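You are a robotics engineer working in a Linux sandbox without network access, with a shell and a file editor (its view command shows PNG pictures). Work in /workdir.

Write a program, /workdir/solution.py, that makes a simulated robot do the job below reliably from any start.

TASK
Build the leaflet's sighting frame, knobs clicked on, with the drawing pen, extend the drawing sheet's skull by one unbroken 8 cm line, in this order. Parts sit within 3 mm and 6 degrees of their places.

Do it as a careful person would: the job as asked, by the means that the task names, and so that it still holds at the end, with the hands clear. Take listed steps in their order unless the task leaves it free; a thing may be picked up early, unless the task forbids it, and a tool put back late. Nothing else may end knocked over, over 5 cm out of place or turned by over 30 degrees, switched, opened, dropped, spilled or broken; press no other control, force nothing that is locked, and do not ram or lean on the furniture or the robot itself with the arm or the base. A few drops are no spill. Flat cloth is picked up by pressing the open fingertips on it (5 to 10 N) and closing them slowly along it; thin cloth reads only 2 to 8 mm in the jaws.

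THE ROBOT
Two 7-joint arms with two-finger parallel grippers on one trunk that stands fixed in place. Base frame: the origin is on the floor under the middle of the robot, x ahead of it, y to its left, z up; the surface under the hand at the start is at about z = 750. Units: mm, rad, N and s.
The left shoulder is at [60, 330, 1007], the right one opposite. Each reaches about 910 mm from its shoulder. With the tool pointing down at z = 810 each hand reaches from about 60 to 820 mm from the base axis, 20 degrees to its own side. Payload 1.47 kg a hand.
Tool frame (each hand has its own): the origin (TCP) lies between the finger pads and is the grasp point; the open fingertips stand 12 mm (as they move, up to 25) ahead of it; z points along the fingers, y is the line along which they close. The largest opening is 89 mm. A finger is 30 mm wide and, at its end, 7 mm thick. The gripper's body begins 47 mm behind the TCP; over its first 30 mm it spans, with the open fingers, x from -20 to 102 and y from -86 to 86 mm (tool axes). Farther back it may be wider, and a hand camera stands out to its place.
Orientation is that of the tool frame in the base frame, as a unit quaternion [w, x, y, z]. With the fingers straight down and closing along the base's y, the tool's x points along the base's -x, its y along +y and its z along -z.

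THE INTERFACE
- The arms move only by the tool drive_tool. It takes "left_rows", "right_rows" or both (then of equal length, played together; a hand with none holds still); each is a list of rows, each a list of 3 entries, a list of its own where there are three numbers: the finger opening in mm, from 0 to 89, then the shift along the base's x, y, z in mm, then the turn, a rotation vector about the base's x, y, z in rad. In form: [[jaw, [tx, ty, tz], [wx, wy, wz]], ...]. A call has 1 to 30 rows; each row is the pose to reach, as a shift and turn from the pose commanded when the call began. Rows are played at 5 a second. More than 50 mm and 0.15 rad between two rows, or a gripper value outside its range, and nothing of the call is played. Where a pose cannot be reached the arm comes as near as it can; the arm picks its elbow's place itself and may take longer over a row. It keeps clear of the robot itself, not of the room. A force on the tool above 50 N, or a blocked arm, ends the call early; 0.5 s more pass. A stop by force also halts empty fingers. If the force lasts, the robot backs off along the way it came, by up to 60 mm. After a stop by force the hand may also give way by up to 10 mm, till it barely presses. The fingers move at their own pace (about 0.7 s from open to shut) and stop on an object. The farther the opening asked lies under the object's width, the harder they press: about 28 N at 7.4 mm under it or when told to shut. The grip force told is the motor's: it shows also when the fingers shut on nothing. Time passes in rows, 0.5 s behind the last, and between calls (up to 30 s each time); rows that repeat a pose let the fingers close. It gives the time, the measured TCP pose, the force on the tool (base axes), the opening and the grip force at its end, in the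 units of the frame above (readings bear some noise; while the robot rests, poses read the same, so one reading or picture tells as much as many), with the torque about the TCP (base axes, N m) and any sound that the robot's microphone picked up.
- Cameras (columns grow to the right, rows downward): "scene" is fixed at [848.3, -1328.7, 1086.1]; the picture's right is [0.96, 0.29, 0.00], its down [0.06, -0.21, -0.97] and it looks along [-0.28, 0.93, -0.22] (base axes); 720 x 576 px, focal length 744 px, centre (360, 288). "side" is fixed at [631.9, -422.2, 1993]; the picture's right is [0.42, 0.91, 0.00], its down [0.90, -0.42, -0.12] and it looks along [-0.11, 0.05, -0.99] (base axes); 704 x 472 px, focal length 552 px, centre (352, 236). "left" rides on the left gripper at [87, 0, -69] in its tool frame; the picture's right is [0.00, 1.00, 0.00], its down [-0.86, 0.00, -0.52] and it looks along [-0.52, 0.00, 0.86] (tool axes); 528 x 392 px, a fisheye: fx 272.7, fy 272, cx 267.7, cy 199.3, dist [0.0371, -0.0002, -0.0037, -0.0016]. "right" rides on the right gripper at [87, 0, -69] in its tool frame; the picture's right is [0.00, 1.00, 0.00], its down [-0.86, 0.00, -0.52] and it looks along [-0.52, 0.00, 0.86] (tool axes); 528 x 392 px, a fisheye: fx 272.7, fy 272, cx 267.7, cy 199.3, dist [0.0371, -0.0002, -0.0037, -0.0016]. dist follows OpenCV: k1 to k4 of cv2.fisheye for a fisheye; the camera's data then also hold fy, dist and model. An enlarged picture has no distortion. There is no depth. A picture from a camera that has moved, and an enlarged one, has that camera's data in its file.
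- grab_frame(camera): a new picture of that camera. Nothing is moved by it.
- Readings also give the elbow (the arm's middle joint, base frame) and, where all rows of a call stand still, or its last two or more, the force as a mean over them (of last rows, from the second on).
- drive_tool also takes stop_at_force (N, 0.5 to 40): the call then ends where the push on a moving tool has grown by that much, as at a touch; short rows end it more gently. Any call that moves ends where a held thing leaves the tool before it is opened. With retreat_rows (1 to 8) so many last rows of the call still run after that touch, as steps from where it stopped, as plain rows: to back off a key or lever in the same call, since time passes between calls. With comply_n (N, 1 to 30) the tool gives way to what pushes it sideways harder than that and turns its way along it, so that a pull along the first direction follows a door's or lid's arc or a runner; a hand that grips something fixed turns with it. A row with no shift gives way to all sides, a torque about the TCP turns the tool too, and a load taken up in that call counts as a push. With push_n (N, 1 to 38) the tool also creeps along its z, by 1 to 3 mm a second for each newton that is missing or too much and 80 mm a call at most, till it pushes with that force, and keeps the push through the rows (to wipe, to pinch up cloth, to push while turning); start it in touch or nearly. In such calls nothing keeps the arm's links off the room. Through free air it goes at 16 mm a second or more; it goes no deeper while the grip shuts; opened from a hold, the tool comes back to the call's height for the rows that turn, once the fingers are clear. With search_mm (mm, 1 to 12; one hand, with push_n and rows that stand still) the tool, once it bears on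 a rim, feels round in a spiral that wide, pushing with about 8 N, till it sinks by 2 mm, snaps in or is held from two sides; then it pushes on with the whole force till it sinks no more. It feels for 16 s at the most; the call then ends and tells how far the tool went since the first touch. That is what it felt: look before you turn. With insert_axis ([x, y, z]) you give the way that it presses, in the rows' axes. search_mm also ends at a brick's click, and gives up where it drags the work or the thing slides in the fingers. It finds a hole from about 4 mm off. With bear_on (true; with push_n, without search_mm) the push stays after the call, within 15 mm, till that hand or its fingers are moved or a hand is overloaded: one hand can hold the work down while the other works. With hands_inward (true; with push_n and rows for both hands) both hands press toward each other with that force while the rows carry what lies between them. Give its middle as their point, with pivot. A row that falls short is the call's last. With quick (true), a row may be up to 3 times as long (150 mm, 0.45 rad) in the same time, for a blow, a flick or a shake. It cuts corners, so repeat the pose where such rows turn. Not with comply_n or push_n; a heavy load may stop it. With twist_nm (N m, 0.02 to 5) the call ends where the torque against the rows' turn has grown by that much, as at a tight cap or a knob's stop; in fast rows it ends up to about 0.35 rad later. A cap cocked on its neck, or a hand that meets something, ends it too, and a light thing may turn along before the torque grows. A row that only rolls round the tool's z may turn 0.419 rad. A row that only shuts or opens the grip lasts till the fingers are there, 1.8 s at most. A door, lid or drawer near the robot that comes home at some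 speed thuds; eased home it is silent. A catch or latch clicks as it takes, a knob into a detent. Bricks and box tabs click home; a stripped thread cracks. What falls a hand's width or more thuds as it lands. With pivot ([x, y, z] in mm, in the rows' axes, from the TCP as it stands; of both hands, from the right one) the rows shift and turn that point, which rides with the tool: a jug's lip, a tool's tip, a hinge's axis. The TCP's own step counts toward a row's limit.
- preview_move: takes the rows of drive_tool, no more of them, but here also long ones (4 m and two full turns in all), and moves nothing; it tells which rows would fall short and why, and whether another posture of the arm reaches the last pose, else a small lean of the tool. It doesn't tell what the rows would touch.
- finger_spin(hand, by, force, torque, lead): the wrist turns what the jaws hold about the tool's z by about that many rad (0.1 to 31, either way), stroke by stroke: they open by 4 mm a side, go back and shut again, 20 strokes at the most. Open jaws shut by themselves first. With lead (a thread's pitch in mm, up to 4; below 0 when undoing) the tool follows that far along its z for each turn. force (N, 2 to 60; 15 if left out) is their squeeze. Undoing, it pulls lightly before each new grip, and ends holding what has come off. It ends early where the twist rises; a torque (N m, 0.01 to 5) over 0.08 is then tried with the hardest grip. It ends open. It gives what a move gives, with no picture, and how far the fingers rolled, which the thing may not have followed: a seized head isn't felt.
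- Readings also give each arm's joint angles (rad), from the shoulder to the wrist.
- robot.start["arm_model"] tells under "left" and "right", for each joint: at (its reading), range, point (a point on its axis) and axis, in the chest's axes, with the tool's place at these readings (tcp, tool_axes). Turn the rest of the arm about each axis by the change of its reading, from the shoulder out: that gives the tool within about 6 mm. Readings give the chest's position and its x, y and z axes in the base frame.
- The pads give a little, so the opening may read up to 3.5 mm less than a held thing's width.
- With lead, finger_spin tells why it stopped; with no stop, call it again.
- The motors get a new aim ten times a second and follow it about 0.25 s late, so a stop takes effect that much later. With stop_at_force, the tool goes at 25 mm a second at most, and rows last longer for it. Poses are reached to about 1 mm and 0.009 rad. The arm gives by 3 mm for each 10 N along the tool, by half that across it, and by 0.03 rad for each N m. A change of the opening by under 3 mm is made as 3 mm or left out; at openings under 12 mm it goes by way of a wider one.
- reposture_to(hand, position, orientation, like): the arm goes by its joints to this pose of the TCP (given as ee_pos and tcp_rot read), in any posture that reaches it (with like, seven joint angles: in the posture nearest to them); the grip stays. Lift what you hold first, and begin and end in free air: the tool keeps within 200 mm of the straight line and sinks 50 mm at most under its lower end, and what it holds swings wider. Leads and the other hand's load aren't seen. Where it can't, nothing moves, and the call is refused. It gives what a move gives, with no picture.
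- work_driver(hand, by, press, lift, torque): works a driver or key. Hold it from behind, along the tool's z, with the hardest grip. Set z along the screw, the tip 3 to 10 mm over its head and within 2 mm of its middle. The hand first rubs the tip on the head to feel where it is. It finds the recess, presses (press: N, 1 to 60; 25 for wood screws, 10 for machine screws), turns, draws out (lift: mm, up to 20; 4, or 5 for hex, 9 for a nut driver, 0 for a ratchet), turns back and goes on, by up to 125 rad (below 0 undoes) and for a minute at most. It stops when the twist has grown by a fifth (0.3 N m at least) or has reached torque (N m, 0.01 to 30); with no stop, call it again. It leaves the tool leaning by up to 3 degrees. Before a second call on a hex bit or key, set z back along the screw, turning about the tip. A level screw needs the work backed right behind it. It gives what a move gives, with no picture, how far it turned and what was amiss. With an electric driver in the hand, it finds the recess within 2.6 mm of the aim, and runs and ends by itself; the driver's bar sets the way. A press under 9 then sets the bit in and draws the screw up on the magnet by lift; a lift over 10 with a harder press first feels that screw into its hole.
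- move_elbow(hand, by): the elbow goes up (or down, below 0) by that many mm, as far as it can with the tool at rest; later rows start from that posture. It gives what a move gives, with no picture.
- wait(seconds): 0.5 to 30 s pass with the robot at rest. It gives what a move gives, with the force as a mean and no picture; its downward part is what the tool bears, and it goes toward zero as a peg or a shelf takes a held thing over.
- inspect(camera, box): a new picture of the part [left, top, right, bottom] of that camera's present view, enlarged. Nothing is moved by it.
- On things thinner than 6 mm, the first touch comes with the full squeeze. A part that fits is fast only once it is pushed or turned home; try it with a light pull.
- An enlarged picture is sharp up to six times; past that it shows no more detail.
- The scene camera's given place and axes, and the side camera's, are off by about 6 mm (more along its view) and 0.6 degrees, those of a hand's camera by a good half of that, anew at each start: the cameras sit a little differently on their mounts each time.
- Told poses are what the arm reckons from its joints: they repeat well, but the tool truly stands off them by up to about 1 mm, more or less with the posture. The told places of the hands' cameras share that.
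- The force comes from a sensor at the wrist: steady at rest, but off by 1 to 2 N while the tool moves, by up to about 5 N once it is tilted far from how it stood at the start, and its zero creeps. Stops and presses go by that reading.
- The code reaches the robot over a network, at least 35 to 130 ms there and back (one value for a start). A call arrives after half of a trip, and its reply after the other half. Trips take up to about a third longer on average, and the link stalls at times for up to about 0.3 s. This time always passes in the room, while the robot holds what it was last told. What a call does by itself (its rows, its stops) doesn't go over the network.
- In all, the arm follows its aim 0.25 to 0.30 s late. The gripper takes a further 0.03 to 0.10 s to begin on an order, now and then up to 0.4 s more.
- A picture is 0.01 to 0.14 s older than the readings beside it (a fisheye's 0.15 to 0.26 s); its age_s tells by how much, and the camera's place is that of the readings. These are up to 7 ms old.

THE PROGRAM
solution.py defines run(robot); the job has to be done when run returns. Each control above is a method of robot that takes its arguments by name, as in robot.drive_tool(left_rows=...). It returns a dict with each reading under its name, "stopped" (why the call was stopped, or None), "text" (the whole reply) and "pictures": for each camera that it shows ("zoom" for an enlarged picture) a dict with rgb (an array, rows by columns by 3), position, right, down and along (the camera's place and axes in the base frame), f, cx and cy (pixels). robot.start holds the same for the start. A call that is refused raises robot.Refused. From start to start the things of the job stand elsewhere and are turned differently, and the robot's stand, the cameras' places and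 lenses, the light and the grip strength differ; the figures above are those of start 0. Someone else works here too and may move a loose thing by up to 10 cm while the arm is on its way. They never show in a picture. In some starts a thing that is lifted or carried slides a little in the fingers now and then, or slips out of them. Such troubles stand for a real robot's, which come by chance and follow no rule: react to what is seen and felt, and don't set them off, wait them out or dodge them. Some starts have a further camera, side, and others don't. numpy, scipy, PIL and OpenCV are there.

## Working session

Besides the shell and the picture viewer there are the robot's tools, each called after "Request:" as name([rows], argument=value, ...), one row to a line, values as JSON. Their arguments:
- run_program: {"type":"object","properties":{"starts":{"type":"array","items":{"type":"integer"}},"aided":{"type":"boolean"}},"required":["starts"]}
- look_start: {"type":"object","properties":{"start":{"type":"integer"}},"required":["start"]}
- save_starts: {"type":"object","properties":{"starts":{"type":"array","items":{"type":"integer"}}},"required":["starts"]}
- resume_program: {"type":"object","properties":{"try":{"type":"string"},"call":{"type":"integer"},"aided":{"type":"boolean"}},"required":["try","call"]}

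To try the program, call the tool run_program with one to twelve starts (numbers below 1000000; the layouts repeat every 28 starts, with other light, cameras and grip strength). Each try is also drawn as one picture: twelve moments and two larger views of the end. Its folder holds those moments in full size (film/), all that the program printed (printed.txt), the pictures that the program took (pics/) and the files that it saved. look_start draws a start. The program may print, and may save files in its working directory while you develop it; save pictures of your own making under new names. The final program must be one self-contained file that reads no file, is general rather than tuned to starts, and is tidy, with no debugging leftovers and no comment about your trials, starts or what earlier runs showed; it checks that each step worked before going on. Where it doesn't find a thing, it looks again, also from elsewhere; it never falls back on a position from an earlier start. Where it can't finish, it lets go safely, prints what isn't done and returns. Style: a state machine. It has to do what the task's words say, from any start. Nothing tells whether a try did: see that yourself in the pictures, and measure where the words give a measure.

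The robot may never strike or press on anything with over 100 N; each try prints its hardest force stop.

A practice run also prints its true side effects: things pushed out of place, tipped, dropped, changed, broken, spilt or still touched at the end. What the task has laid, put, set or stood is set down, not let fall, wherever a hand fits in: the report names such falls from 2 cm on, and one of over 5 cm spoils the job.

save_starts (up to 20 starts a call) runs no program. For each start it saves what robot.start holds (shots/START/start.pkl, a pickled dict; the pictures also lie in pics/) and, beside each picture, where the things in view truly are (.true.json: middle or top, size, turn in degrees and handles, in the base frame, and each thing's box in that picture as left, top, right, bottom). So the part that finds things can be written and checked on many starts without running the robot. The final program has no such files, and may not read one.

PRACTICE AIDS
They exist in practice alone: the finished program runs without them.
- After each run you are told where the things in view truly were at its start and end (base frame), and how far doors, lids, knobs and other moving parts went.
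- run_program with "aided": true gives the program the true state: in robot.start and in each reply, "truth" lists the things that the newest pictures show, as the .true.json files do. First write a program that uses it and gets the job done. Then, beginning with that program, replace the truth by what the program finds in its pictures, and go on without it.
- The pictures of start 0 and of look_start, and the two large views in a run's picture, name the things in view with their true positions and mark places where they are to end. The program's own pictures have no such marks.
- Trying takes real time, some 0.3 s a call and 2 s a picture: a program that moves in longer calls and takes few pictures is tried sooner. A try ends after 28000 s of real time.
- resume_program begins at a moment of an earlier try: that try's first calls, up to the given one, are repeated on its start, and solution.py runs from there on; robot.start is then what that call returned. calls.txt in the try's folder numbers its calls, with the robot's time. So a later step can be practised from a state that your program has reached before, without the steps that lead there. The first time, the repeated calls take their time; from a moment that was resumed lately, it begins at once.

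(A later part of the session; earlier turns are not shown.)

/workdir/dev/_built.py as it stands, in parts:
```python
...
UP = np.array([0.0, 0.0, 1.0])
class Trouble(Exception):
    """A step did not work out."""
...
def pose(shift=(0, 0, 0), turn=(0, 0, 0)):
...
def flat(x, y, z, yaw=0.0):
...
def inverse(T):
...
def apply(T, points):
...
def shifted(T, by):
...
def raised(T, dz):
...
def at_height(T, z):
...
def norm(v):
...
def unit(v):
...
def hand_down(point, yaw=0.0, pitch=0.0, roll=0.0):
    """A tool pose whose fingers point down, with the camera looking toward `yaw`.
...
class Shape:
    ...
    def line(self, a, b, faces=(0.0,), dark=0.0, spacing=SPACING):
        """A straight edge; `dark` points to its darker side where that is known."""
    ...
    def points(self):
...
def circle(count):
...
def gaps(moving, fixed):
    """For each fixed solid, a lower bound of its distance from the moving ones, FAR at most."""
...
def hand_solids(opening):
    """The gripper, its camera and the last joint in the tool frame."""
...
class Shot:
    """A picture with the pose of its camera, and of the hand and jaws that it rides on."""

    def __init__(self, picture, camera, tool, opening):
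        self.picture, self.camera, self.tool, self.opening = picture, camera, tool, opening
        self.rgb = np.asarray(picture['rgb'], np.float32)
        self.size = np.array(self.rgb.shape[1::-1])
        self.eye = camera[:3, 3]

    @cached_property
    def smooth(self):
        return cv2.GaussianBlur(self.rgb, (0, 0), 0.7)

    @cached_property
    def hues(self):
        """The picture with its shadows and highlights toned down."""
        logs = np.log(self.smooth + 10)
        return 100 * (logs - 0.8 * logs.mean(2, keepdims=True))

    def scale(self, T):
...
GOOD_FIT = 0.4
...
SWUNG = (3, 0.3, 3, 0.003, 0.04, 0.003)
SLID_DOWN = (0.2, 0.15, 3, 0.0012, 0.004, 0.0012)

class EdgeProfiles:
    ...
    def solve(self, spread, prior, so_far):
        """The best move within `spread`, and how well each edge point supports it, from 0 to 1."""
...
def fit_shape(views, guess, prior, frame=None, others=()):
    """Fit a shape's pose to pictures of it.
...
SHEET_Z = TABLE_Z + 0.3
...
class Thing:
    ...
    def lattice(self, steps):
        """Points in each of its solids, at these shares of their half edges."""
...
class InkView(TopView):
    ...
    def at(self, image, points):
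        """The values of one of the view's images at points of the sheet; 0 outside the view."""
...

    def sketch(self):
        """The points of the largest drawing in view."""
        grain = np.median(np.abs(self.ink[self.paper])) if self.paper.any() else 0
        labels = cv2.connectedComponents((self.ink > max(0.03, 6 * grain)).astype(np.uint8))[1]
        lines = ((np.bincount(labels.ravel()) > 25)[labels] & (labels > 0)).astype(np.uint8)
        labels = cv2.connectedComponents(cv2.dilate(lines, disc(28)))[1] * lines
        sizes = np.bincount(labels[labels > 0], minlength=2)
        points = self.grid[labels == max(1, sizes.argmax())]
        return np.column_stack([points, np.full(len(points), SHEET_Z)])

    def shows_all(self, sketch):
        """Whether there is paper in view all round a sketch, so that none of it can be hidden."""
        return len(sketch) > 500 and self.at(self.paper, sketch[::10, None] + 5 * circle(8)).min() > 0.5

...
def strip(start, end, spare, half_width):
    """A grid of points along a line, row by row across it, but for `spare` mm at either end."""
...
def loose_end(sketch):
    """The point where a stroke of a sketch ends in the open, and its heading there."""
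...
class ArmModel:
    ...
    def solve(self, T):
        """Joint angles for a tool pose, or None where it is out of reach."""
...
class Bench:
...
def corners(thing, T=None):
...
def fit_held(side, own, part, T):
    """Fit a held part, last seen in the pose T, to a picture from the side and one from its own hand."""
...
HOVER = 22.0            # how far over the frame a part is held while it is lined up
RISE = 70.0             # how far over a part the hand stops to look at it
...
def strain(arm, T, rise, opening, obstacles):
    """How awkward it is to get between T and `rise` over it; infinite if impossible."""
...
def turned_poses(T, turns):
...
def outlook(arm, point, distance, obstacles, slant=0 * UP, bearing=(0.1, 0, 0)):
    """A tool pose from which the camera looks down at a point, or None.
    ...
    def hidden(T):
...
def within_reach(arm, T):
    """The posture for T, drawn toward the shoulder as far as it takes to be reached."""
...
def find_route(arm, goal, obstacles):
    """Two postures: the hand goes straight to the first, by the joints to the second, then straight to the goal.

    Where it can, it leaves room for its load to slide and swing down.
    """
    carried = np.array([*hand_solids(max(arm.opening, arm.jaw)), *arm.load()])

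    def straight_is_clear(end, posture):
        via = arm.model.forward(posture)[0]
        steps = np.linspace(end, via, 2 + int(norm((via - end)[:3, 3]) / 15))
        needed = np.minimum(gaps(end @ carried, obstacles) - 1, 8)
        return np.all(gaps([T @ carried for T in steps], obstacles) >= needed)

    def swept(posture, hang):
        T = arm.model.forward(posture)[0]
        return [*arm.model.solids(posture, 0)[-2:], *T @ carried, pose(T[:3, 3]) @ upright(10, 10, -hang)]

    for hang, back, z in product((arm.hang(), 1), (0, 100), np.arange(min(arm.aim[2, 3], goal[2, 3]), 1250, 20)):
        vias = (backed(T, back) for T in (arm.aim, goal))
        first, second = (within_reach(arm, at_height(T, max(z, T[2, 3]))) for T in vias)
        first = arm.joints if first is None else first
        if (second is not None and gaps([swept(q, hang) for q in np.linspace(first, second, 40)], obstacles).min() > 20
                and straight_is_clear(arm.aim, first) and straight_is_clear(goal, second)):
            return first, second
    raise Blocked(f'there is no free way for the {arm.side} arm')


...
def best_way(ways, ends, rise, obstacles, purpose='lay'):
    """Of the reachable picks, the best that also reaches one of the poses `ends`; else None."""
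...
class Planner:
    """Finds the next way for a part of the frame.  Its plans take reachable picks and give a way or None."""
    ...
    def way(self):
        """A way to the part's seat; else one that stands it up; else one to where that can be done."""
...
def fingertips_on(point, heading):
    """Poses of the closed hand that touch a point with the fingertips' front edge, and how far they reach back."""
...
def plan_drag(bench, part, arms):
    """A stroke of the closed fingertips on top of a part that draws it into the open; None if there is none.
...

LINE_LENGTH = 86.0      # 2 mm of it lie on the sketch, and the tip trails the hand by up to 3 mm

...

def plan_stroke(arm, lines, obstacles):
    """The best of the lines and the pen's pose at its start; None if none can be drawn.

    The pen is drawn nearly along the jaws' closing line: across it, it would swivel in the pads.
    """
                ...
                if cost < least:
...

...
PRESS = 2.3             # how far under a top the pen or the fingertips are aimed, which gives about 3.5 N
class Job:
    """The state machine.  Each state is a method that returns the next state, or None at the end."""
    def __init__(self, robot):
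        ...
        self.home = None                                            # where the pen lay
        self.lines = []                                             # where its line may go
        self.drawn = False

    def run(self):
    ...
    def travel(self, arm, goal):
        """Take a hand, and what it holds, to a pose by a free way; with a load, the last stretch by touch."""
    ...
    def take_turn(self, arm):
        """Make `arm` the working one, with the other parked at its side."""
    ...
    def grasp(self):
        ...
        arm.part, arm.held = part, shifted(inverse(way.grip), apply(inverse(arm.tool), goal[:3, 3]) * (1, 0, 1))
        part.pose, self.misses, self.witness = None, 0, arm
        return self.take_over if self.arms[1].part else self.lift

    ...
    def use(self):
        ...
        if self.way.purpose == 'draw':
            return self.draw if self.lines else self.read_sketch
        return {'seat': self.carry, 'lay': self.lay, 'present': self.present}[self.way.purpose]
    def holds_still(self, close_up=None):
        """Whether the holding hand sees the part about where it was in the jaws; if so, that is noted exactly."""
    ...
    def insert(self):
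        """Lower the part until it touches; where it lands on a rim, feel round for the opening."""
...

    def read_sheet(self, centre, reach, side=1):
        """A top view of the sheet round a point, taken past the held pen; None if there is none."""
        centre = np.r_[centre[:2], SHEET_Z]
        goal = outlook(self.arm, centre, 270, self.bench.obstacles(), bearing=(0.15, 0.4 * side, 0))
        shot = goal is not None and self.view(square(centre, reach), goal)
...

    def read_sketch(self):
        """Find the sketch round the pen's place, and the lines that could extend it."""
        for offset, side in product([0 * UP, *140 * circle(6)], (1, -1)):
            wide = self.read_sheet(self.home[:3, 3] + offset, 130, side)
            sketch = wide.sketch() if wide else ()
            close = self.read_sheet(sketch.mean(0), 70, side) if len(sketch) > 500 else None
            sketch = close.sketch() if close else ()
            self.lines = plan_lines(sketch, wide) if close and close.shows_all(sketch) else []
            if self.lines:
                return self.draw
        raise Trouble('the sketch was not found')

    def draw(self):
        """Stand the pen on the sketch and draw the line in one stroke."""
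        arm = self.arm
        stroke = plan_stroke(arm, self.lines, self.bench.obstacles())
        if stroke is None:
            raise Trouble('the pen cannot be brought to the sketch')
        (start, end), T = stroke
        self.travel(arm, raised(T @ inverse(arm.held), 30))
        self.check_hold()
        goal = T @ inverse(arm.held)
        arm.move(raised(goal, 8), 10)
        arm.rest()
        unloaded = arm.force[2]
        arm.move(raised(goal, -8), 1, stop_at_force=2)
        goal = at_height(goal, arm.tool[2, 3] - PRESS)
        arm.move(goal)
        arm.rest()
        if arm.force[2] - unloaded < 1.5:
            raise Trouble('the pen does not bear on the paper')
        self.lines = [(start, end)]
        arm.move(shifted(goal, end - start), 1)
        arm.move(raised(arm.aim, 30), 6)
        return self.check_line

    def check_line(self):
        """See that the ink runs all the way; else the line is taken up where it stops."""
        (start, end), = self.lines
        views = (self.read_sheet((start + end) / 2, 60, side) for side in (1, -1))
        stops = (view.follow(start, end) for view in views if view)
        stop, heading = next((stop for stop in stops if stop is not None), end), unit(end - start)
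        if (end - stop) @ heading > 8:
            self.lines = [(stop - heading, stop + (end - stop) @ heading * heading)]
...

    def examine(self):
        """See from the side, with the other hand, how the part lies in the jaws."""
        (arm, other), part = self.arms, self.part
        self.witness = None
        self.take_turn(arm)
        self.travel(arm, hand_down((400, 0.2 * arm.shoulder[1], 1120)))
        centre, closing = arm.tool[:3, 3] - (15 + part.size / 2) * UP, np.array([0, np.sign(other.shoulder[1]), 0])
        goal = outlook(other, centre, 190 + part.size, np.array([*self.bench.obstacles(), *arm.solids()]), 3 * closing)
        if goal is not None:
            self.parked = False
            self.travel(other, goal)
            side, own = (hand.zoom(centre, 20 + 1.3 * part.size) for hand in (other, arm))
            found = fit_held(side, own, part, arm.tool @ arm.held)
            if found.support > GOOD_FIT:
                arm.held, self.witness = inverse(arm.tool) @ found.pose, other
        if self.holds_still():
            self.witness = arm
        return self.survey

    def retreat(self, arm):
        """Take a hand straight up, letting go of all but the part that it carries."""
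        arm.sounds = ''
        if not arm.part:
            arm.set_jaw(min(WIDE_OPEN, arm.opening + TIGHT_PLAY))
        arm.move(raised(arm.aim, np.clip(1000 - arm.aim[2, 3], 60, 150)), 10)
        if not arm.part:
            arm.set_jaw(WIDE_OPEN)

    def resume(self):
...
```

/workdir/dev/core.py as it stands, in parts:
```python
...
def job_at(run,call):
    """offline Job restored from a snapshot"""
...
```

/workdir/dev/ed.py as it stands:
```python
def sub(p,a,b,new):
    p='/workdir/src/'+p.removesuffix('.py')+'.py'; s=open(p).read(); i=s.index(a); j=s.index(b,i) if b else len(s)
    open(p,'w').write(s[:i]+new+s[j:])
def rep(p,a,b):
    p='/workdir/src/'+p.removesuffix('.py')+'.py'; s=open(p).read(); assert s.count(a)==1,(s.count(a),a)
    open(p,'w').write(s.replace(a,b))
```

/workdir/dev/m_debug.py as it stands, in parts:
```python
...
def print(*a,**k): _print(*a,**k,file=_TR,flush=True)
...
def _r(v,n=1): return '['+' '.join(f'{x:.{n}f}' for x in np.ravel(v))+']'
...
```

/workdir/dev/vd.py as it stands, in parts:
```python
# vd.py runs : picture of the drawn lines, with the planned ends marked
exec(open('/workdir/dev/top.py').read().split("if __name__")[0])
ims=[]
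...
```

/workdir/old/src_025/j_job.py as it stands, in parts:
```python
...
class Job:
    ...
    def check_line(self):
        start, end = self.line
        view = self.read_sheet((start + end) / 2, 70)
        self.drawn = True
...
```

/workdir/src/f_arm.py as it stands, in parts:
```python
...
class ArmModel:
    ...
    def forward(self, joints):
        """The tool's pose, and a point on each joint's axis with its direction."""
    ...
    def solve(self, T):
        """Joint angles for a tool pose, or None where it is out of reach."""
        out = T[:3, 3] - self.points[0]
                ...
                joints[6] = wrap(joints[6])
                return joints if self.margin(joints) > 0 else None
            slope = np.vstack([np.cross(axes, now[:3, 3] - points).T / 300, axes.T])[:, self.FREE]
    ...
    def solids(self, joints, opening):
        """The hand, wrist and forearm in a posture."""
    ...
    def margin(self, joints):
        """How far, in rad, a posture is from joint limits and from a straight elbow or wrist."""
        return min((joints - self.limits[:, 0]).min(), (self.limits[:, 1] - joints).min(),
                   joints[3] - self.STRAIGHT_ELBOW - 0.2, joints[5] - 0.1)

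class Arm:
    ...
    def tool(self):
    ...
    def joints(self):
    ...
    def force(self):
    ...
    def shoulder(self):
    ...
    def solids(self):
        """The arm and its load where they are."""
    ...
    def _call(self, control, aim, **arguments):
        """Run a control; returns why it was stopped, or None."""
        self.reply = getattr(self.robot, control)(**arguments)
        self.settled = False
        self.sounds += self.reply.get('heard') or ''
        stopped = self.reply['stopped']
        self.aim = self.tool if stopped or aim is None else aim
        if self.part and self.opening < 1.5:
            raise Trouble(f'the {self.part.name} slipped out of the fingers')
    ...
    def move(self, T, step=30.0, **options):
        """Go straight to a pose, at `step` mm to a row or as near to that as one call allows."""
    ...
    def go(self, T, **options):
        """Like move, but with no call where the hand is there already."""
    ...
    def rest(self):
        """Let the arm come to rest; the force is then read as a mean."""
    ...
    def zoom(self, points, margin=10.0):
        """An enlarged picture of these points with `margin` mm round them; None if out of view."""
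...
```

View /workdir/m.png

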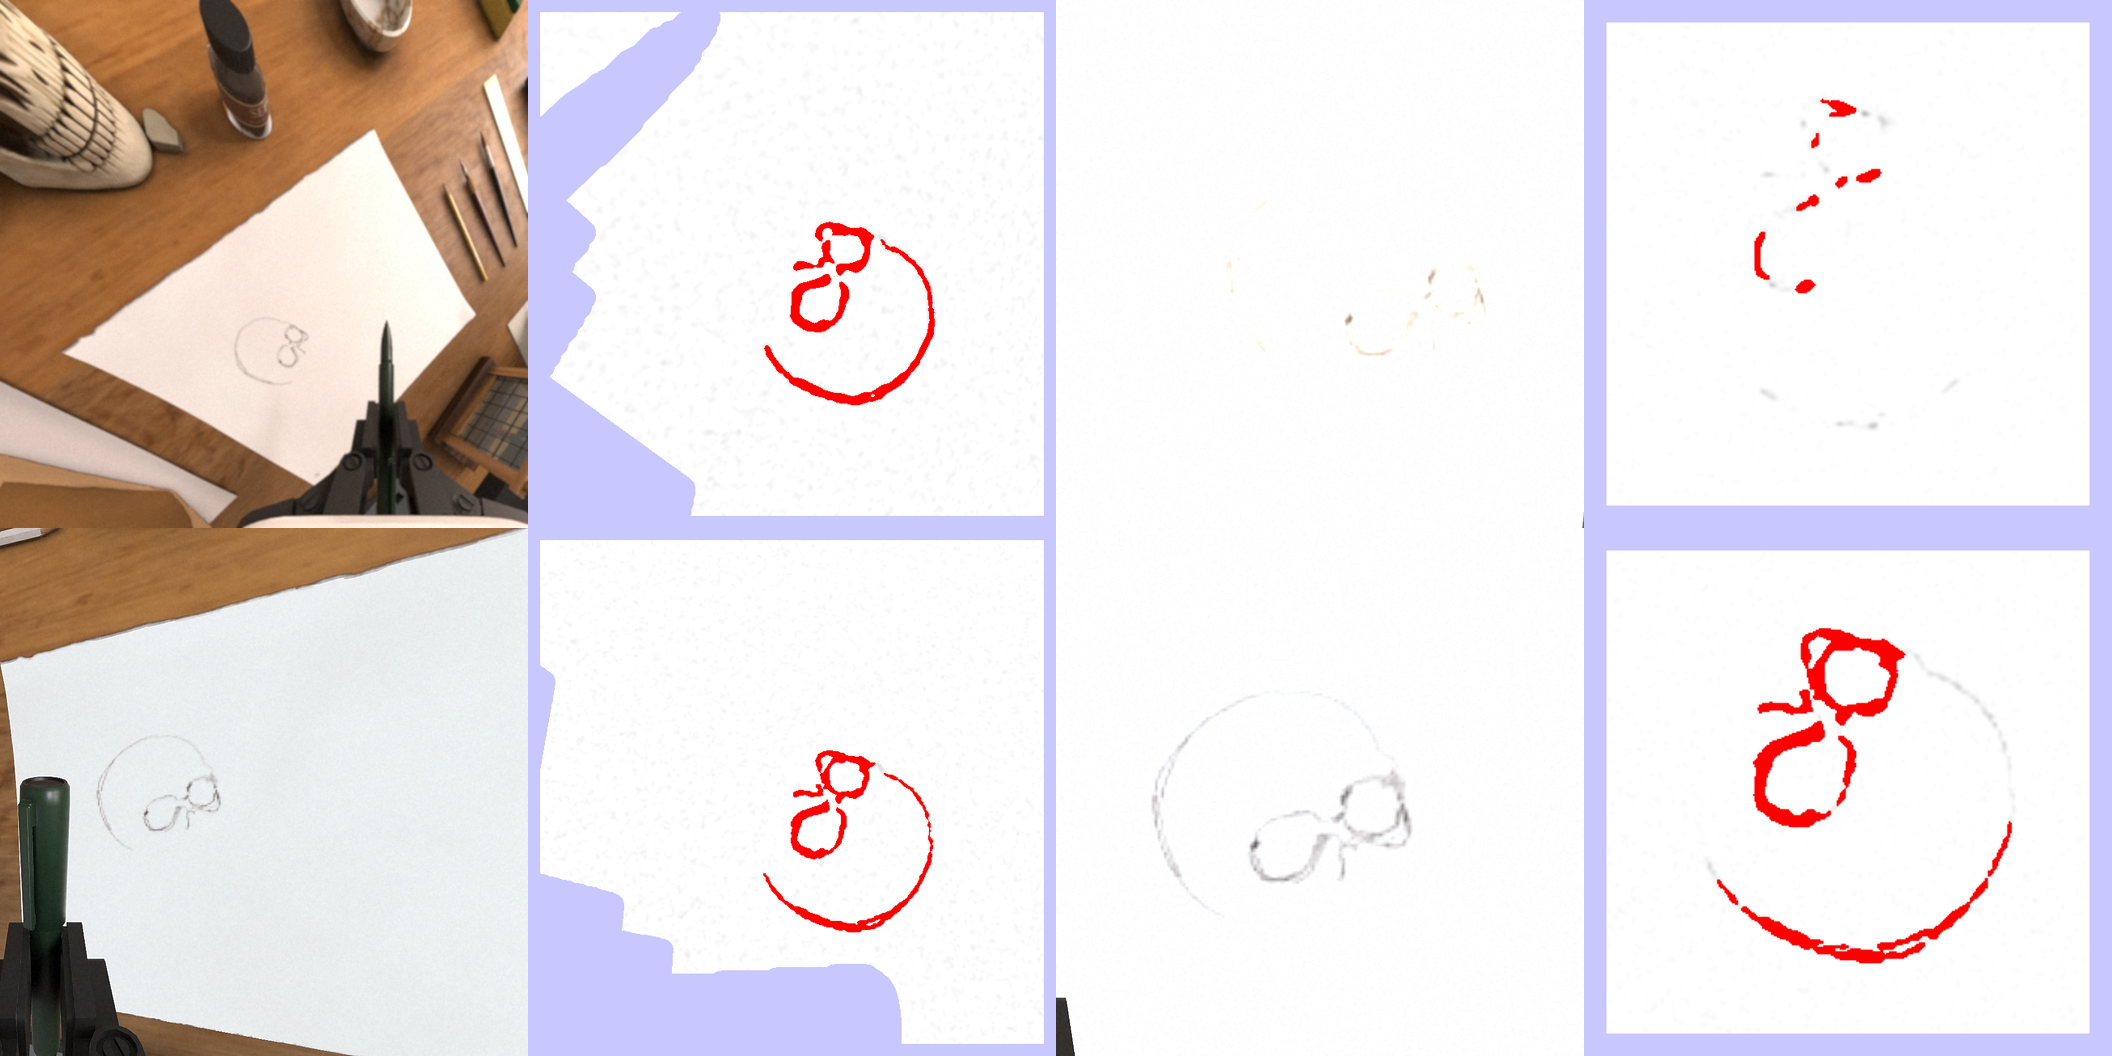

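```bash
cd /workdir && export OMP_NUM_THREADS=1 OPENBLAS_NUM_THREADS=1 && cat > /tmp/e.py <<'EOF'
import sys; sys.path.insert(0,'/workdir/dev')
from ed import *
# --- shortfalls
rep('f_arm','''        """Run a control; returns why it was stopped, or None."""
        self.reply = getattr(self.robot, control)(**arguments)
        self.settled = False
        self.sounds += self.reply.get('heard') or ''
        stopped = self.reply['stopped']
        self.aim = self.tool if stopped or aim is None else aim
''','''        """Run a control; returns whether it was stopped or fell short."""
        self.reply = getattr(self.robot, control)(**arguments)
        self.settled = False
        self.sounds += self.reply.get('heard') or ''
        aim = self.tool if aim is None else aim
        short = any('out of reach' in name for name in self.reply) and norm((self.tool - aim)[:3, 3]) > 2
        stopped = bool(self.reply['stopped'] or short)
        self.aim = self.tool if stopped else aim
''')
rep('f_arm','''        """Joint angles for a tool pose, or None where it is out of reach."""''','''        """Joint angles for a tool pose; None where it is out of reach, or takes the wrist near the other shoulder."""''')
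rep('f_arm','''                return joints if self.margin(joints) > 0 else None''','''                apart = norm(points[4, :2] * (1, -1) - self.points[0, :2])
                return joints if self.margin(joints) > 0 and apart > 250 else None''')
rep('f_arm','''joints[3] - self.STRAIGHT_ELBOW - 0.2, joints[5] - 0.1)''','''joints[3] - self.STRAIGHT_ELBOW - 0.2, abs(joints[5]) + 0.02)''')
# --- routes
rep('h_plan','''    def straight_is_clear(end, posture):''','''    def straight_is_clear(end, posture, room):''')
rep('h_plan','''obstacles) - 1, 8)''','''obstacles) - 1, room)''')
rep('h_plan','''    for hang, back, z in product((arm.hang(), 1), (0, 100), np.arange(min(arm.aim[2, 3], goal[2, 3]), 1250, 20)):''','''    heights = np.arange(min(arm.aim[2, 3], goal[2, 3]), 1250, 20)
    for room, hang, back, z in product((8, 0), (arm.hang(), 1), (0, 100), heights):''')
rep('h_plan','''straight_is_clear(arm.aim, first) and straight_is_clear(goal, second)):''','''straight_is_clear(arm.aim, first, room) and straight_is_clear(goal, second, room)):''')
# --- pen
sub('h_plan','LINE_LENGTH = ','def plan_stroke','''LINE_LENGTH = 84.0      # the first few mm of it lie on the sketch


def plan_pen_way(bench, ways, home, write):
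    """Of the ways to hold the pen, one that can write with it, or else put it back at `home`."""
    obstacles = bench.obstacles(bench.pen)
    return (best_way(ways, turned_poses(flat(*home[:2, 3], SHEET_Z), 24 if write else 0), 30, obstacles, 'draw')
            or best_way(ways, turned_poses(raised(home, 2.4), 36), RISE, obstacles))


def plan_lines(sketch, view):
    """Lines that carry on from just inside a sketch's loose end over blank paper, the least bent first."""
    end, heading = loose_end(sketch)
    joint, lines = sketch[norm(sketch - end) < 5].mean(0), []
    for bend in sorted(np.arange(-1.2, 1.21, 0.2), key=abs):
        start, finish = joint + np.outer((-1.5, LINE_LENGTH - 1.5), apply(pose(turn=UP * bend), heading))
        crosses = norm(strip(start, finish, 10, 0.2)[::5, :1] - sketch[::4]).min() < 3
        if not crosses and not view.at(view.no_paper, strip(start, finish, -8, 8)).any():
            lines.append((start, finish))
    return lines


''')
rep('c_fit','''SLID_DOWN = ''','''PRISED = (2, 0.2, 2, 0.05, 0.02, 0.05)
SLID_DOWN = ''')
rep('j_job','''        part.pose, self.misses, self.witness = None, 0, arm
''','''        part.pose, self.misses, self.witness = None, 0, None if part is self.bench.pen else arm
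''')
sub('j_job','    def read_sketch(self):','    def check_line(self):','''    def read_sketch(self):
        """Find the sketch round the pen's place, and the lines that could extend it.  Of two views, the clearer."""
        for offset in [0 * UP, *140 * circle(6)]:
            views = [self.read_sheet(self.home[:3, 3] + offset, side) for side in (1, -1)]
            for view in sorted(filter(None, views), key=lambda view: -len(view.sketch)):
                self.lines = plan_lines(view.sketch, view) if view.shows_all() else []
                if self.lines:
                    return self.poise
        raise Trouble('the sketch was not found')

    def poise(self):
        """Hold the pen upright over the sketch, where the other hand sees exactly how it lies in the jaws."""
        arm = self.arm
        stroke = plan_stroke(arm, self.lines, self.bench.obstacles())
        if stroke is None:
            raise Trouble('the pen cannot be brought to the sketch')
        self.line, self.way.end = stroke
        self.travel(arm, arm.model.forward(within_reach(arm, raised(self.way.end @ inverse(arm.held), 200)))[0])
        if not self.look_from_the_side() and not self.witness:
            raise Trouble('the pen cannot be seen from the side')
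        self.take_turn(arm)
        return self.draw

    def draw(self):
        """Stand the pen on the sketch and draw the line in one stroke."""
        arm, (start, end) = self.arm, self.line
        goal = self.way.end @ inverse(arm.held)
        self.travel(arm, raised(goal, 25))
        arm.rest()
        unloaded = arm.force[2]
        arm.move(raised(goal, -8), 1, stop_at_force=2)
        goal = at_height(goal, arm.tool[2, 3] - PRESS)
        arm.move(goal)
        arm.rest()
        if arm.force[2] - unloaded < 1.5:
            raise Trouble('the pen does not bear on the paper')
        self.lines, heading = [self.line], unit(end - start)
        arm.move(shifted(goal, end - start), 1)
        arm.go(shifted(arm.aim, np.clip((end - self.pen_tip()) @ heading, 0, 16) * heading), step=1)
        arm.move(raised(arm.aim, 30), 6)
        return self.check_line

    def pen_tip(self):
        """Where the tip is, as far as the holding hand can tell: the paper's drag prises the pen sideways."""
        arm, pen = self.arm, self.part
        T = arm.tool @ arm.held
        grip = shifted(arm.tool, apply(T, pen.holds[0]) - arm.tool[:3, 3])
        found = fit_shape([(arm.zoom(corners(pen, T), 15), pen.shape)], T, PRISED, grip)
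        return (found.pose if found.support > GOOD_FIT else T)[:3, 3]

''')
rep('j_job','''    def read_sheet(self, centre, reach, side=1):
        """A top view of the sheet round a point, taken past the held pen; None if there is none."""
        centre = np.r_[centre[:2], SHEET_Z]
''','''    def read_sheet(self, centre, side):
        """A top view of the sheet round a point, taken past one side of the held pen; None if there is none."""
        centre, reach = np.r_[centre[:2], SHEET_Z], 130
''')
rep('j_job','''        (start, end), = self.lines
        views = (self.read_sheet((start + end) / 2, 60, side) for side in (1, -1))''','''        start, end = self.line
        views = (self.read_sheet((start + end) / 2, side) for side in (1, -1))''')
rep('j_job','''        if (end - stop) @ heading > 8:''','''        if (end - stop) @ heading > 6:''')
rep('j_job','''            return self.draw if self.lines else self.read_sketch''','''            return self.poise if self.lines else self.read_sketch''')
rep('j_job','''        self.lines = []                                             # where its line may go
''','''        self.lines = []                                             # where its line may go
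        self.line = None                                            # and where it does
''')
sub('j_job','    def examine(self):','    def retreat(self, arm):','''    def examine(self):
        """Hold the part up and see anew how it lies in the jaws."""
        arm = self.arm
        self.take_turn(arm)
        self.travel(arm, hand_down((400, 0.2 * arm.shoulder[1], 1120)))
        self.witness = self.arms[1] if self.look_from_the_side() else None
        if self.part is not self.bench.pen and self.holds_still():
            self.witness = arm
        return self.survey

    def look_from_the_side(self):
        """Whether the other hand, looking along the jaws' closing line, sees the held part; if so, it is noted."""
        (arm, other), part = self.arms, self.part
        centre, closing = arm.tool[:3, 3] - (15 + part.size / 2) * UP, arm.tool[:3, 1]
        closing *= np.sign(closing @ (other.shoulder - centre))
        obstacles = np.array([*self.bench.obstacles(), *arm.solids()])
        goal = outlook(other, centre, 190 + part.size, obstacles, 3 * closing)
        if goal is None:
            return False
        self.parked = False
        self.travel(other, goal)
        side, own = (hand.zoom(centre, 20 + 1.3 * part.size) for hand in (other, arm))
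        found = fit_held(side, own, part, arm.tool @ arm.held)
        if found.support > GOOD_FIT:
            arm.held = inverse(arm.tool) @ found.pose
        return found.support > GOOD_FIT

''')
rep('e_search','''    def sketch(self):
''','''    @cached_property
    def sketch(self):
''')
rep('e_search','''    def shows_all(self, sketch):
        """Whether there is paper in view all round a sketch, so that none of it can be hidden."""
        return len(sketch) > 500 and self.at(self.paper, sketch[::10, None] + 5 * circle(8)).min() > 0.5''','''    def shows_all(self):
        """Whether there is a sketch with paper in view all round it, so that none of it can be hidden."""
        return len(self.sketch) > 1500 and self.at(self.paper, self.sketch[::10, None] + 5 * circle(8)).min() > 0.5''')
EOF
python /tmp/e.py && cat dev/build.py && grep -n "return None" src/f_arm.py
```

```text
import glob,sys,re
src=''.join(open(f).read() for f in sorted(glob.glob('/workdir/src/*.py')))
if sys.argv[1:]:
    job=src[src.index("class Job"):]; states=sorted(set(re.findall(r"self\.(\w+)(?=[\s,)\]}]|$)",job,re.M))&set(re.findall(r"\n    def (\w+)\(self\):",job))-{"arm","way","seat","goal","plan","report","place_to_put"})
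    src+='\n_STATES=%r\n'%' '.join(states)
for f in sys.argv[1:]:
    if f[0]=='@':
        import pickle,base64,os
        run,call,*goto=f[1:].split(':'); dd=f'/workdir/runs/{run}'; dd=dd if os.path.isdir(dd) else sorted(glob.glob(dd+'*'))[0]
        d=pickle.load(open(dd+'/log.pkl','rb')); snap=d['snaps'][int(call)][0]
        src+='\n_RESUMES=globals().get("_RESUMES",[])+[(%r,%r)]\n'%(base64.b64encode(pickle.dumps((d['start'],snap,int(call)))),goto and goto[0]); print('resume',os.path.basename(dd),call,pickle.loads(snap)['state'])
    elif '=' in f: src+='\n'+f+'\n'
    else: src+='\n'+open(f).read()
open('/workdir/solution.py','w').write(src.rstrip()+'\n')
compile(src,'solution.py','exec')
46:        return None
159:        return None
164:            return None
170:            return None
202:            return None
```

```bash
cd /workdir && export OMP_NUM_THREADS=1 OPENBLAS_NUM_THREADS=1 && cat dev/h_skip.py; cat > /tmp/e.py <<'EOF'
import sys; sys.path.insert(0,'/workdir/dev')
from ed import *
rep('j_job','''        self.travel(arm, arm.model.forward(within_reach(arm, raised(self.way.end @ inverse(arm.held), 200)))[0])
''','''        goal = self.way.end @ inverse(arm.held)
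        high = within_reach(arm, raised(goal, 200))
        self.travel(arm, raised(goal, 30) if high is None else arm.model.forward(high)[0])
''')
EOF
python /tmp/e.py; cat > /tmp/a.py <<'EOF'
exec(open('/workdir/dev/core.py').read())
job,L=job_at('036_start47',624)
b,p=job.bench,job.part
w=Planner(b,p,p.pose,job.arms).way(); print(w and (w.arm.side,w.purpose,w.cost,w.arm.model.solve(w.starts[0]@w.grip)))
w=plan_drag(b,p,job.arms); print(w and (w.arm.side,w.cost,(w.starts[0]@w.grip).round(2),(w.end-w.starts[0])[:3,3],w.arm.model.solve(w.starts[0]@w.grip)))
job,L=job_at('036_start59',310); arm=job.arm; job.lean=np.zeros(3)
print(find_route(arm,raised(job.goal(),job.part.entry+HOVER),job.bench.obstacles()))
job,L=job_at('036_start59',438); arm=job.arms[1]
print(find_route(arm,hand_down((400,-220,1090),0,.35),job.bench.obstacles()))
EOF
python /tmp/a.py
```

```text
def _hook(job):
    def skip(self):
        for p in self.bench.parts[:-1]: p.done=True
        return self.choose
    Job.skip=skip
    global MAX_SETBACKS; MAX_SETBACKS=1
('right', 'lay', np.float64(14.864888584573054), array([ 0.182,  0.371,  0.   ,  2.981, -0.142, -1.067, -0.237]))
None
(array([ 0.981, -0.017,  0.   ,  1.884,  0.   ,  1.274, -0.591]), array([-0.122, -0.453,  0.   ,  2.299,  0.   ,  1.295, -0.127]))
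(array([-0.098, -0.159,  0.   ,  1.966, -0.025,  1.582, -0.103]), array([ 0.228,  0.101,  0.   ,  1.258,  0.091,  2.122, -2.88 ]))
```

```bash
cd /workdir && export OMP_NUM_THREADS=1 OPENBLAS_NUM_THREADS=1 && cat > /tmp/a.py <<'EOF'
exec(open('/workdir/dev/core.py').read())
job,L=job_at('036_start47',624)
b,p=job.bench,job.part; T=p.pose; ob=b.obstacles(p)
points = apply(T, p.lattice(np.linspace(-1, 1, 9))); foot = points[points[:, 2].argmin()]
for h in circle(16):
    rooms = np.array([gaps(shifted(T, step * h) @ np.array(p.solids), ob) for step in np.linspace(0, 42, 4)])
    ok=not np.any(rooms < np.minimum(rooms[0], 2) - 1)
    hold=apply(T,p.holds[0]); top = np.r_[hold[:2], points[norm(points[:, :2] - hold[:2]) < 18, 2].max() + 1]
    res=[]
    if ok:
        for k,(tool,span) in enumerate(fingertips_on(top,h)):
            g=gaps(tool@hand_solids(0),ob).min()
            if g>-3: res.append((k,round(g,1),[round(strain(a,tool,RISE,0,ob),1) for a in job.arms]))
    print(h[:2].round(2),ok,str(res).replace('np.float64',''))
EOF
python /tmp/a.py | cut -c1-250
```

```text
[1. 0.] False []
[0.92 0.38] False []
[0.71 0.71] False []
[0.38 0.92] False []
[0. 1.] False []
[-0.38  0.92] True [(0, (-0.0), [inf, inf]), (1, (-0.0), [inf, inf]), (2, (-0.0), [inf, inf]), (3, (-0.0), [inf, inf]), (12, (2.1), [inf, inf])]
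[-0.71  0.71] True [(0, (-0.0), [inf, inf]), (1, (-0.0), [inf, inf]), (2, (-0.0), [inf, inf]), (3, (-0.0), [inf, inf]), (9, (2.1), [inf, inf])]
[-0.92  0.38] True [(0, (-0.0), [inf, inf]), (1, (-0.0), [inf, inf]), (3, (-0.0), [inf, inf]), (9, (2.1), [inf, inf])]
[-1.  0.] True [(0, (-0.0), [inf, inf]), (1, (-0.0), [inf, inf]), (3, (-0.0), [inf, inf]), (6, (2.1), [inf, inf])]
[-0.92 -0.38] True [(0, (-0.0), [inf, inf]), (1, (-0.0), [inf, inf]), (2, (-0.0), [inf, inf]), (3, (-0.0), [inf, inf]), (6, (2.1), [inf, inf])]
[-0.71 -0.71] True [(0, (-0.0), [inf, inf]), (1, (-0.0), [inf, inf]), (2, (-0.0), [inf, inf]), (3, (-0.0), [inf, inf]), (27, (2.1), [inf, inf])]
[-0.38 -0.92] True [(0, (-1.4), [inf, inf]), (1, (-0.0), [inf, inf]), (2, (-0.0), [inf, inf]), (3, (-0.0), [inf, inf]), (27, (2.1), [inf, inf])]
[-0. -1.] True [(1, (-0.0), [inf, inf]), (2, (-0.0), [inf, inf]), (3, (-0.0), [inf, inf]), (24, (2.1), [inf, inf])]
[ 0.38 -0.92] False []
[ 0.71 -0.71] False []
[ 0.92 -0.38] False []
```

```bash
cd /workdir && export OMP_NUM_THREADS=1 OPENBLAS_NUM_THREADS=1 && cat > dev/h_skip.py <<'EOF'
def _hook(job):
    f0=Job.find_parts
    def f(self,*a):
        f0(self,*a)
        for p in self.bench.parts[:-1]: p.done=True
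    Job.find_parts=f
    t0=Job.pen_tip
    def t(self):
        p=t0(self); print('      ** tip lag',_r(self.line[1]-p)); return p
    Job.pen_tip=t
EOF
python dev/build.py dev/m_debug.py dev/h_skip.py
```

```text
(no output)
```

Request:
run_program(starts=[50,55,54,52,49,56], aided=true)

```text
start 50: the program ran to its end; ended at 238 s after 127 calls; force stops 0; side effects: none; picture: runs/037_start50/film.png
truly, at the start (base frame, mm): frame base middle [351.0, -230.0, 761.0], turned 157.0 degrees; grooved post middle [467.0, 70.0, 836.0], turned -79.0 degrees; grooved post middle [482.0, -3.0, 836.0], turned -79.0 degrees; bottom rail middle [306.0, 186.0, 778.0], turned -79.0 degrees; grid pane middle [437.0, 207.0, 806.0], turned -79.0 degrees; top rail middle [371.0, 189.0, 780.0], turned -79.0 degrees; sight rod middle [406.0, 43.0, 790.0], turned -79.0 degrees; sight sleeve middle [419.0, -21.0, 788.0], turned -79.0 degrees; peep sight middle [308.0, 74.0, 792.0], turned -79.0 degrees; post knob middle [335.0, 18.0, 778.0], turned -79.0 degrees; post knob middle [347.0, -41.0, 778.0], turned -79.0 degrees; drawing pen middle [697.0, -25.0, 756.0], turned -173.0 degrees; drawing sheet middle [700.0, -154.0, 750.0], its own corners [[552.0, 51.0, 750.0], [550.0, -360.0, 758.0], [848.0, -360.0, 754.0], [848.0, 60.0, 754.0]], 100% lying open; frame board middle [377.0, 108.0, 764.0], turned -79.0 degrees; brown wrapping paper middle [674.0, 303.0, 752.0], its own corners [[553.0, 415.0, 750.0], [608.0, 191.0, 752.0], [800.0, 179.0, 753.0], [740.0, 484.0, 756.0]], 100% lying open; pen cap middle [690.0, 34.0, 758.0], turned -173.0 degrees
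truly, at the end (base frame, mm): frame base middle [351.0, -230.0, 761.0], turned 157.0 degrees; grooved post middle [467.0, 70.0, 836.0], turned -79.0 degrees; grooved post middle [482.0, -3.0, 836.0], turned -79.0 degrees; bottom rail middle [306.0, 186.0, 778.0], turned -79.0 degrees; grid pane middle [437.0, 207.0, 806.0], turned -79.0 degrees; top rail middle [371.0, 189.0, 780.0], turned -79.0 degrees; sight rod middle [406.0, 43.0, 790.0], turned -79.0 degrees; sight sleeve middle [419.0, -21.0, 788.0], turned -79.0 degrees; peep sight middle [308.0, 74.0, 792.0], turned -79.0 degrees; post knob middle [335.0, 18.0, 778.0], turned -79.0 degrees; post knob middle [347.0, -41.0, 778.0], turned -79.0 degrees; drawing pen middle [697.0, -24.0, 756.0], turned -173.0 degrees; drawing sheet middle [700.0, -154.0, 750.0], its own corners [[555.0, 52.0, 750.0], [548.0, -358.0, 758.0], [847.0, -362.0, 754.0], [851.0, 58.0, 754.0]], 100% lying open; frame leaflet middle [376.0, -629.0, 883.0], turned -86.0 degrees
SUMMARY seated 11 calls 127 events []

start 55: the program ran to its end; ended at 767 s after 386 calls; force stops 0; side effects: none; picture: runs/037_start55/film.png
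truly, at the start (base frame, mm): frame base middle [401.0, -301.0, 761.0], turned -73.0 degrees; grooved post middle [524.0, 8.0, 836.0], turned -84.0 degrees; grooved post middle [532.0, -66.0, 836.0], turned -84.0 degrees; bottom rail middle [374.0, 138.0, 778.0], turned -84.0 degrees; grid pane middle [507.0, 147.0, 806.0], turned -84.0 degrees; top rail middle [439.0, 135.0, 780.0], turned -84.0 degrees; sight rod middle [461.0, -14.0, 790.0], turned -84.0 degrees; sight sleeve middle [468.0, -78.0, 788.0], turned -84.0 degrees; peep sight middle [366.0, 26.0, 792.0], turned -84.0 degrees; post knob middle [387.0, -32.0, 778.0], turned -84.0 degrees; post knob middle [394.0, -91.0, 778.0], turned -84.0 degrees; drawing pen middle [745.0, -48.0, 756.0], turned 180.0 degrees; drawing sheet middle [750.0, -204.0, 750.0], its own corners [[602.0, 1.0, 750.0], [600.0, -410.0, 758.0], [898.0, -410.0, 754.0], [898.0, 10.0, 754.0]], 100% lying open; frame board middle [438.0, 54.0, 764.0], turned -84.0 degrees; graphite pencil middle [716.0, -473.0, 754.0], turned -2.0 degrees; brown wrapping paper middle [724.0, 253.0, 752.0], its own corners [[603.0, 365.0, 750.0], [658.0, 141.0, 752.0], [850.0, 129.0, 753.0], [790.0, 434.0, 756.0]], 100% lying open
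truly, at the end (base frame, mm): frame base middle [401.0, -301.0, 761.0], turned -73.0 degrees; grooved post middle [524.0, 8.0, 836.0], turned -84.0 degrees; grooved post middle [532.0, -66.0, 836.0], turned -84.0 degrees; bottom rail middle [374.0, 138.0, 778.0], turned -84.0 degrees; grid pane middle [507.0, 147.0, 806.0], turned -84.0 degrees; top rail middle [439.0, 135.0, 780.0], turned -84.0 degrees; sight rod middle [461.0, -14.0, 790.0], turned -84.0 degrees; sight sleeve middle [468.0, -78.0, 788.0], turned -84.0 degrees; peep sight middle [366.0, 26.0, 792.0], turned -84.0 degrees; post knob middle [387.0, -32.0, 778.0], turned -84.0 degrees; post knob middle [394.0, -91.0, 778.0], turned -84.0 degrees; drawing pen middle [743.0, -47.0, 756.0], turned -2.0 degrees; drawing sheet middle [748.0, -204.0, 750.0], its own corners [[598.0, -1.0, 750.0], [601.0, -411.0, 758.0], [899.0, -408.0, 754.0], [894.0, 12.0, 754.0]], 100% lying open; frame leaflet middle [408.0, -659.0, 883.0], turned -87.0 degrees
SUMMARY seated 11 calls 386 events ['96:the left arm was stopped on its way', '160:the left arm was stopped on its way', '221:there is no free way for the left arm', '261:the drawing pen slipped out of the fingers']

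start 54: the program ran to its end; ended at 227 s after 123 calls; force stops 0; side effects: none; picture: runs/037_start54/film.png
truly, at the start (base frame, mm): frame base middle [435.0, -189.0, 761.0], turned -84.0 degrees; grooved post middle [474.0, 114.0, 836.0], turned -90.0 degrees; grooved post middle [473.0, 39.0, 836.0], turned -90.0 degrees; bottom rail middle [340.0, 260.0, 778.0], turned -90.0 degrees; grid pane middle [473.0, 254.0, 806.0], turned -90.0 degrees; top rail middle [405.0, 249.0, 780.0], turned -90.0 degrees; sight rod middle [409.0, 99.0, 790.0], turned -90.0 degrees; sight sleeve middle [408.0, 34.0, 788.0], turned -90.0 degrees; peep sight middle [319.0, 150.0, 792.0], turned -90.0 degrees; post knob middle [334.0, 90.0, 778.0], turned -90.0 degrees; post knob middle [333.0, 30.0, 778.0], turned -90.0 degrees; drawing pen middle [747.0, 25.0, 756.0], turned -173.0 degrees; drawing sheet middle [750.0, -104.0, 750.0], its own corners [[602.0, 101.0, 750.0], [600.0, -310.0, 758.0], [898.0, -310.0, 754.0], [898.0, 110.0, 754.0]], 100% lying open; frame board middle [394.0, 169.0, 764.0], turned -90.0 degrees; pen cap middle [740.0, 84.0, 758.0], turned -173.0 degrees; graphite pencil middle [716.0, -373.0, 754.0], turned -2.0 degrees
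truly, at the end (base frame, mm): frame base middle [435.0, -189.0, 761.0], turned -84.0 degrees; grooved post middle [474.0, 114.0, 836.0], turned -90.0 degrees; grooved post middle [473.0, 39.0, 836.0], turned -90.0 degrees; bottom rail middle [340.0, 260.0, 778.0], turned -90.0 degrees; grid pane middle [473.0, 254.0, 806.0], turned -90.0 degrees; top rail middle [405.0, 249.0, 780.0], turned -90.0 degrees; sight rod middle [409.0, 99.0, 790.0], turned -90.0 degrees; sight sleeve middle [408.0, 34.0, 788.0], turned -90.0 degrees; peep sight middle [319.0, 150.0, 792.0], turned -90.0 degrees; post knob middle [334.0, 90.0, 778.0], turned -90.0 degrees; post knob middle [333.0, 30.0, 778.0], turned -90.0 degrees; drawing pen middle [748.0, 24.0, 756.0], turned -174.0 degrees; drawing sheet middle [751.0, -104.0, 750.0], its own corners [[606.0, 102.0, 750.0], [599.0, -308.0, 758.0], [897.0, -312.0, 754.0], [902.0, 108.0, 754.0]], 100% lying open; frame leaflet middle [429.0, -587.0, 883.0], turned -89.0 degrees
SUMMARY seated 11 calls 123 events []

start 52: the program ran to its end; ended at 237 s after 125 calls; force stops 0; side effects: none; picture: runs/037_start52/film.png
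truly, at the start (base frame, mm): frame base middle [442.0, -188.0, 761.0], turned -87.0 degrees; grooved post middle [528.0, 81.0, 836.0], turned -92.0 degrees; grooved post middle [524.0, 6.0, 836.0], turned -92.0 degrees; bottom rail middle [399.0, 231.0, 778.0], turned -92.0 degrees; grid pane middle [531.0, 221.0, 806.0], turned -92.0 degrees; top rail middle [463.0, 219.0, 780.0], turned -92.0 degrees; sight rod middle [462.0, 69.0, 790.0], turned -92.0 degrees; sight sleeve middle [307.0, -221.0, 770.0], turned -68.0 degrees; peep sight middle [374.0, 122.0, 792.0], turned -92.0 degrees; post knob middle [387.0, 62.0, 778.0], turned -92.0 degrees; post knob middle [384.0, 2.0, 778.0], turned -92.0 degrees; drawing pen middle [745.0, -24.0, 756.0], turned -179.0 degrees; drawing sheet middle [750.0, -154.0, 750.0], its own corners [[602.0, 51.0, 750.0], [600.0, -360.0, 758.0], [898.0, -360.0, 754.0], [898.0, 60.0, 754.0]], 100% lying open; frame board middle [450.0, 139.0, 764.0], turned -92.0 degrees; brown wrapping paper middle [724.0, 303.0, 752.0], its own corners [[603.0, 415.0, 750.0], [658.0, 191.0, 752.0], [850.0, 179.0, 753.0], [790.0, 484.0, 756.0]], 100% lying open; buff packing paper middle [759.0, 308.0, 752.0], its own corners [[639.0, 474.0, 756.0], [644.0, 161.0, 760.0], [874.0, 154.0, 761.0], [879.0, 474.0, 756.0]], 100% lying open
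truly, at the end (base frame, mm): frame base middle [442.0, -188.0, 761.0], turned -87.0 degrees; grooved post middle [528.0, 81.0, 836.0], turned -92.0 degrees; grooved post middle [524.0, 6.0, 836.0], turned -92.0 degrees; bottom rail middle [399.0, 231.0, 778.0], turned -92.0 degrees; grid pane middle [531.0, 221.0, 806.0], turned -92.0 degrees; top rail middle [463.0, 219.0, 780.0], turned -92.0 degrees; sight rod middle [462.0, 69.0, 790.0], turned -92.0 degrees; sight sleeve middle [307.0, -221.0, 770.0], turned -68.0 degrees; peep sight middle [374.0, 122.0, 792.0], turned -92.0 degrees; post knob middle [387.0, 62.0, 778.0], turned -92.0 degrees; post knob middle [384.0, 2.0, 778.0], turned -92.0 degrees; drawing pen middle [747.0, -23.0, 756.0], turned -180.0 degrees; drawing sheet middle [749.0, -155.0, 750.0], its own corners [[598.0, 48.0, 750.0], [602.0, -363.0, 758.0], [900.0, -359.0, 754.0], [894.0, 61.0, 754.0]], 100% lying open; frame leaflet middle [417.0, -564.0, 883.0], turned -92.0 degrees
SUMMARY seated 11 calls 125 events []

start 49: the program ran to its end; ended at 207 s after 115 calls; force stops 0; side effects: none; picture: runs/037_start49/film.png
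truly, at the start (base frame, mm): frame base middle [355.0, -258.0, 761.0], turned -54.0 degrees; grooved post middle [453.0, 38.0, 836.0], turned -80.0 degrees; grooved post middle [466.0, -36.0, 836.0], turned -80.0 degrees; bottom rail middle [296.0, 158.0, 778.0], turned -80.0 degrees; grid pane middle [428.0, 176.0, 806.0], turned -80.0 degrees; top rail middle [362.0, 159.0, 780.0], turned -80.0 degrees; sight rod middle [392.0, 12.0, 790.0], turned -80.0 degrees; sight sleeve middle [403.0, -52.0, 788.0], turned -80.0 degrees; peep sight middle [295.0, 47.0, 792.0], turned -80.0 degrees; post knob middle [320.0, -10.0, 778.0], turned -80.0 degrees; post knob middle [330.0, -69.0, 778.0], turned -80.0 degrees; drawing pen middle [693.0, -71.0, 756.0], turned -178.0 degrees; drawing sheet middle [700.0, -204.0, 750.0], its own corners [[552.0, 1.0, 750.0], [550.0, -410.0, 758.0], [848.0, -410.0, 754.0], [848.0, 10.0, 754.0]], 100% lying open; frame board middle [365.0, 79.0, 764.0], turned -80.0 degrees; pen cap middle [691.0, -12.0, 758.0], turned -178.0 degrees; brown wrapping paper middle [674.0, 253.0, 752.0], its own corners [[553.0, 365.0, 750.0], [608.0, 141.0, 752.0], [800.0, 129.0, 753.0], [740.0, 434.0, 756.0]], 100% lying open
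truly, at the end (base frame, mm): frame base middle [355.0, -258.0, 761.0], turned -54.0 degrees; grooved post middle [453.0, 38.0, 836.0], turned -80.0 degrees; grooved post middle [466.0, -36.0, 836.0], turned -80.0 degrees; bottom rail middle [296.0, 158.0, 778.0], turned -80.0 degrees; grid pane middle [428.0, 176.0, 806.0], turned -80.0 degrees; top rail middle [362.0, 159.0, 780.0], turned -80.0 degrees; sight rod middle [392.0, 12.0, 790.0], turned -80.0 degrees; sight sleeve middle [403.0, -52.0, 788.0], turned -80.0 degrees; peep sight middle [295.0, 47.0, 792.0], turned -80.0 degrees; post knob middle [320.0, -10.0, 778.0], turned -80.0 degrees; post knob middle [330.0, -69.0, 778.0], turned -80.0 degrees; drawing pen middle [693.0, -71.0, 756.0], turned -178.0 degrees; drawing sheet middle [699.0, -204.0, 750.0], its own corners [[552.0, 1.0, 750.0], [550.0, -410.0, 758.0], [848.0, -410.0, 754.0], [848.0, 10.0, 754.0]], 100% lying open; frame leaflet middle [356.0, -698.0, 883.0], turned -88.0 degrees
SUMMARY seated 11 calls 115 events []

start 56: the program ran to its end; ended at 226 s after 122 calls; force stops 0; side effects: none; picture: runs/037_start56/film.png
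truly, at the start (base frame, mm): frame base middle [391.0, -287.0, 761.0], turned 0.0 degrees; grooved post middle [463.0, 27.0, 836.0], turned -79.0 degrees; grooved post middle [477.0, -47.0, 836.0], turned -79.0 degrees; bottom rail middle [304.0, 144.0, 778.0], turned -79.0 degrees; grid pane middle [436.0, 164.0, 806.0], turned -79.0 degrees; top rail middle [370.0, 146.0, 780.0], turned -79.0 degrees; sight rod middle [402.0, 0.0, 790.0], turned -79.0 degrees; sight sleeve middle [464.0, -183.0, 770.0], turned -40.0 degrees; peep sight middle [305.0, 32.0, 792.0], turned -79.0 degrees; post knob middle [330.0, -24.0, 778.0], turned -79.0 degrees; post knob middle [341.0, -83.0, 778.0], turned -79.0 degrees; drawing pen middle [697.0, -75.0, 756.0], turned -173.0 degrees; drawing sheet middle [700.0, -204.0, 750.0], its own corners [[552.0, 1.0, 750.0], [550.0, -410.0, 758.0], [848.0, -410.0, 754.0], [848.0, 10.0, 754.0]], 100% lying open; graphite pencil middle [666.0, -473.0, 754.0], turned -2.0 degrees; frame board middle [375.0, 66.0, 764.0], turned -79.0 degrees; dip pen middle [665.0, -527.0, 754.0], turned 95.0 degrees
truly, at the end (base frame, mm): frame base middle [391.0, -287.0, 761.0], turned 0.0 degrees; grooved post middle [463.0, 27.0, 836.0], turned -79.0 degrees; grooved post middle [477.0, -47.0, 836.0], turned -79.0 degrees; bottom rail middle [304.0, 144.0, 778.0], turned -79.0 degrees; grid pane middle [436.0, 164.0, 806.0], turned -79.0 degrees; top rail middle [370.0, 146.0, 780.0], turned -79.0 degrees; sight rod middle [402.0, 0.0, 790.0], turned -79.0 degrees; sight sleeve middle [464.0, -183.0, 770.0], turned -40.0 degrees; peep sight middle [305.0, 32.0, 792.0], turned -79.0 degrees; post knob middle [330.0, -24.0, 778.0], turned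 -79.0 degrees; post knob middle [341.0, -83.0, 778.0], turned -79.0 degrees; drawing pen middle [694.0, -74.0, 756.0], turned -173.0 degrees; drawing sheet middle [697.0, -204.0, 750.0], its own corners [[546.0, -2.0, 750.0], [551.0, -413.0, 758.0], [849.0, -408.0, 754.0], [842.0, 12.0, 754.0]], 100% lying open; frame leaflet middle [362.0, -680.0, 883.0], turned -92.0 degrees
SUMMARY seated 11 calls 122 events []
```

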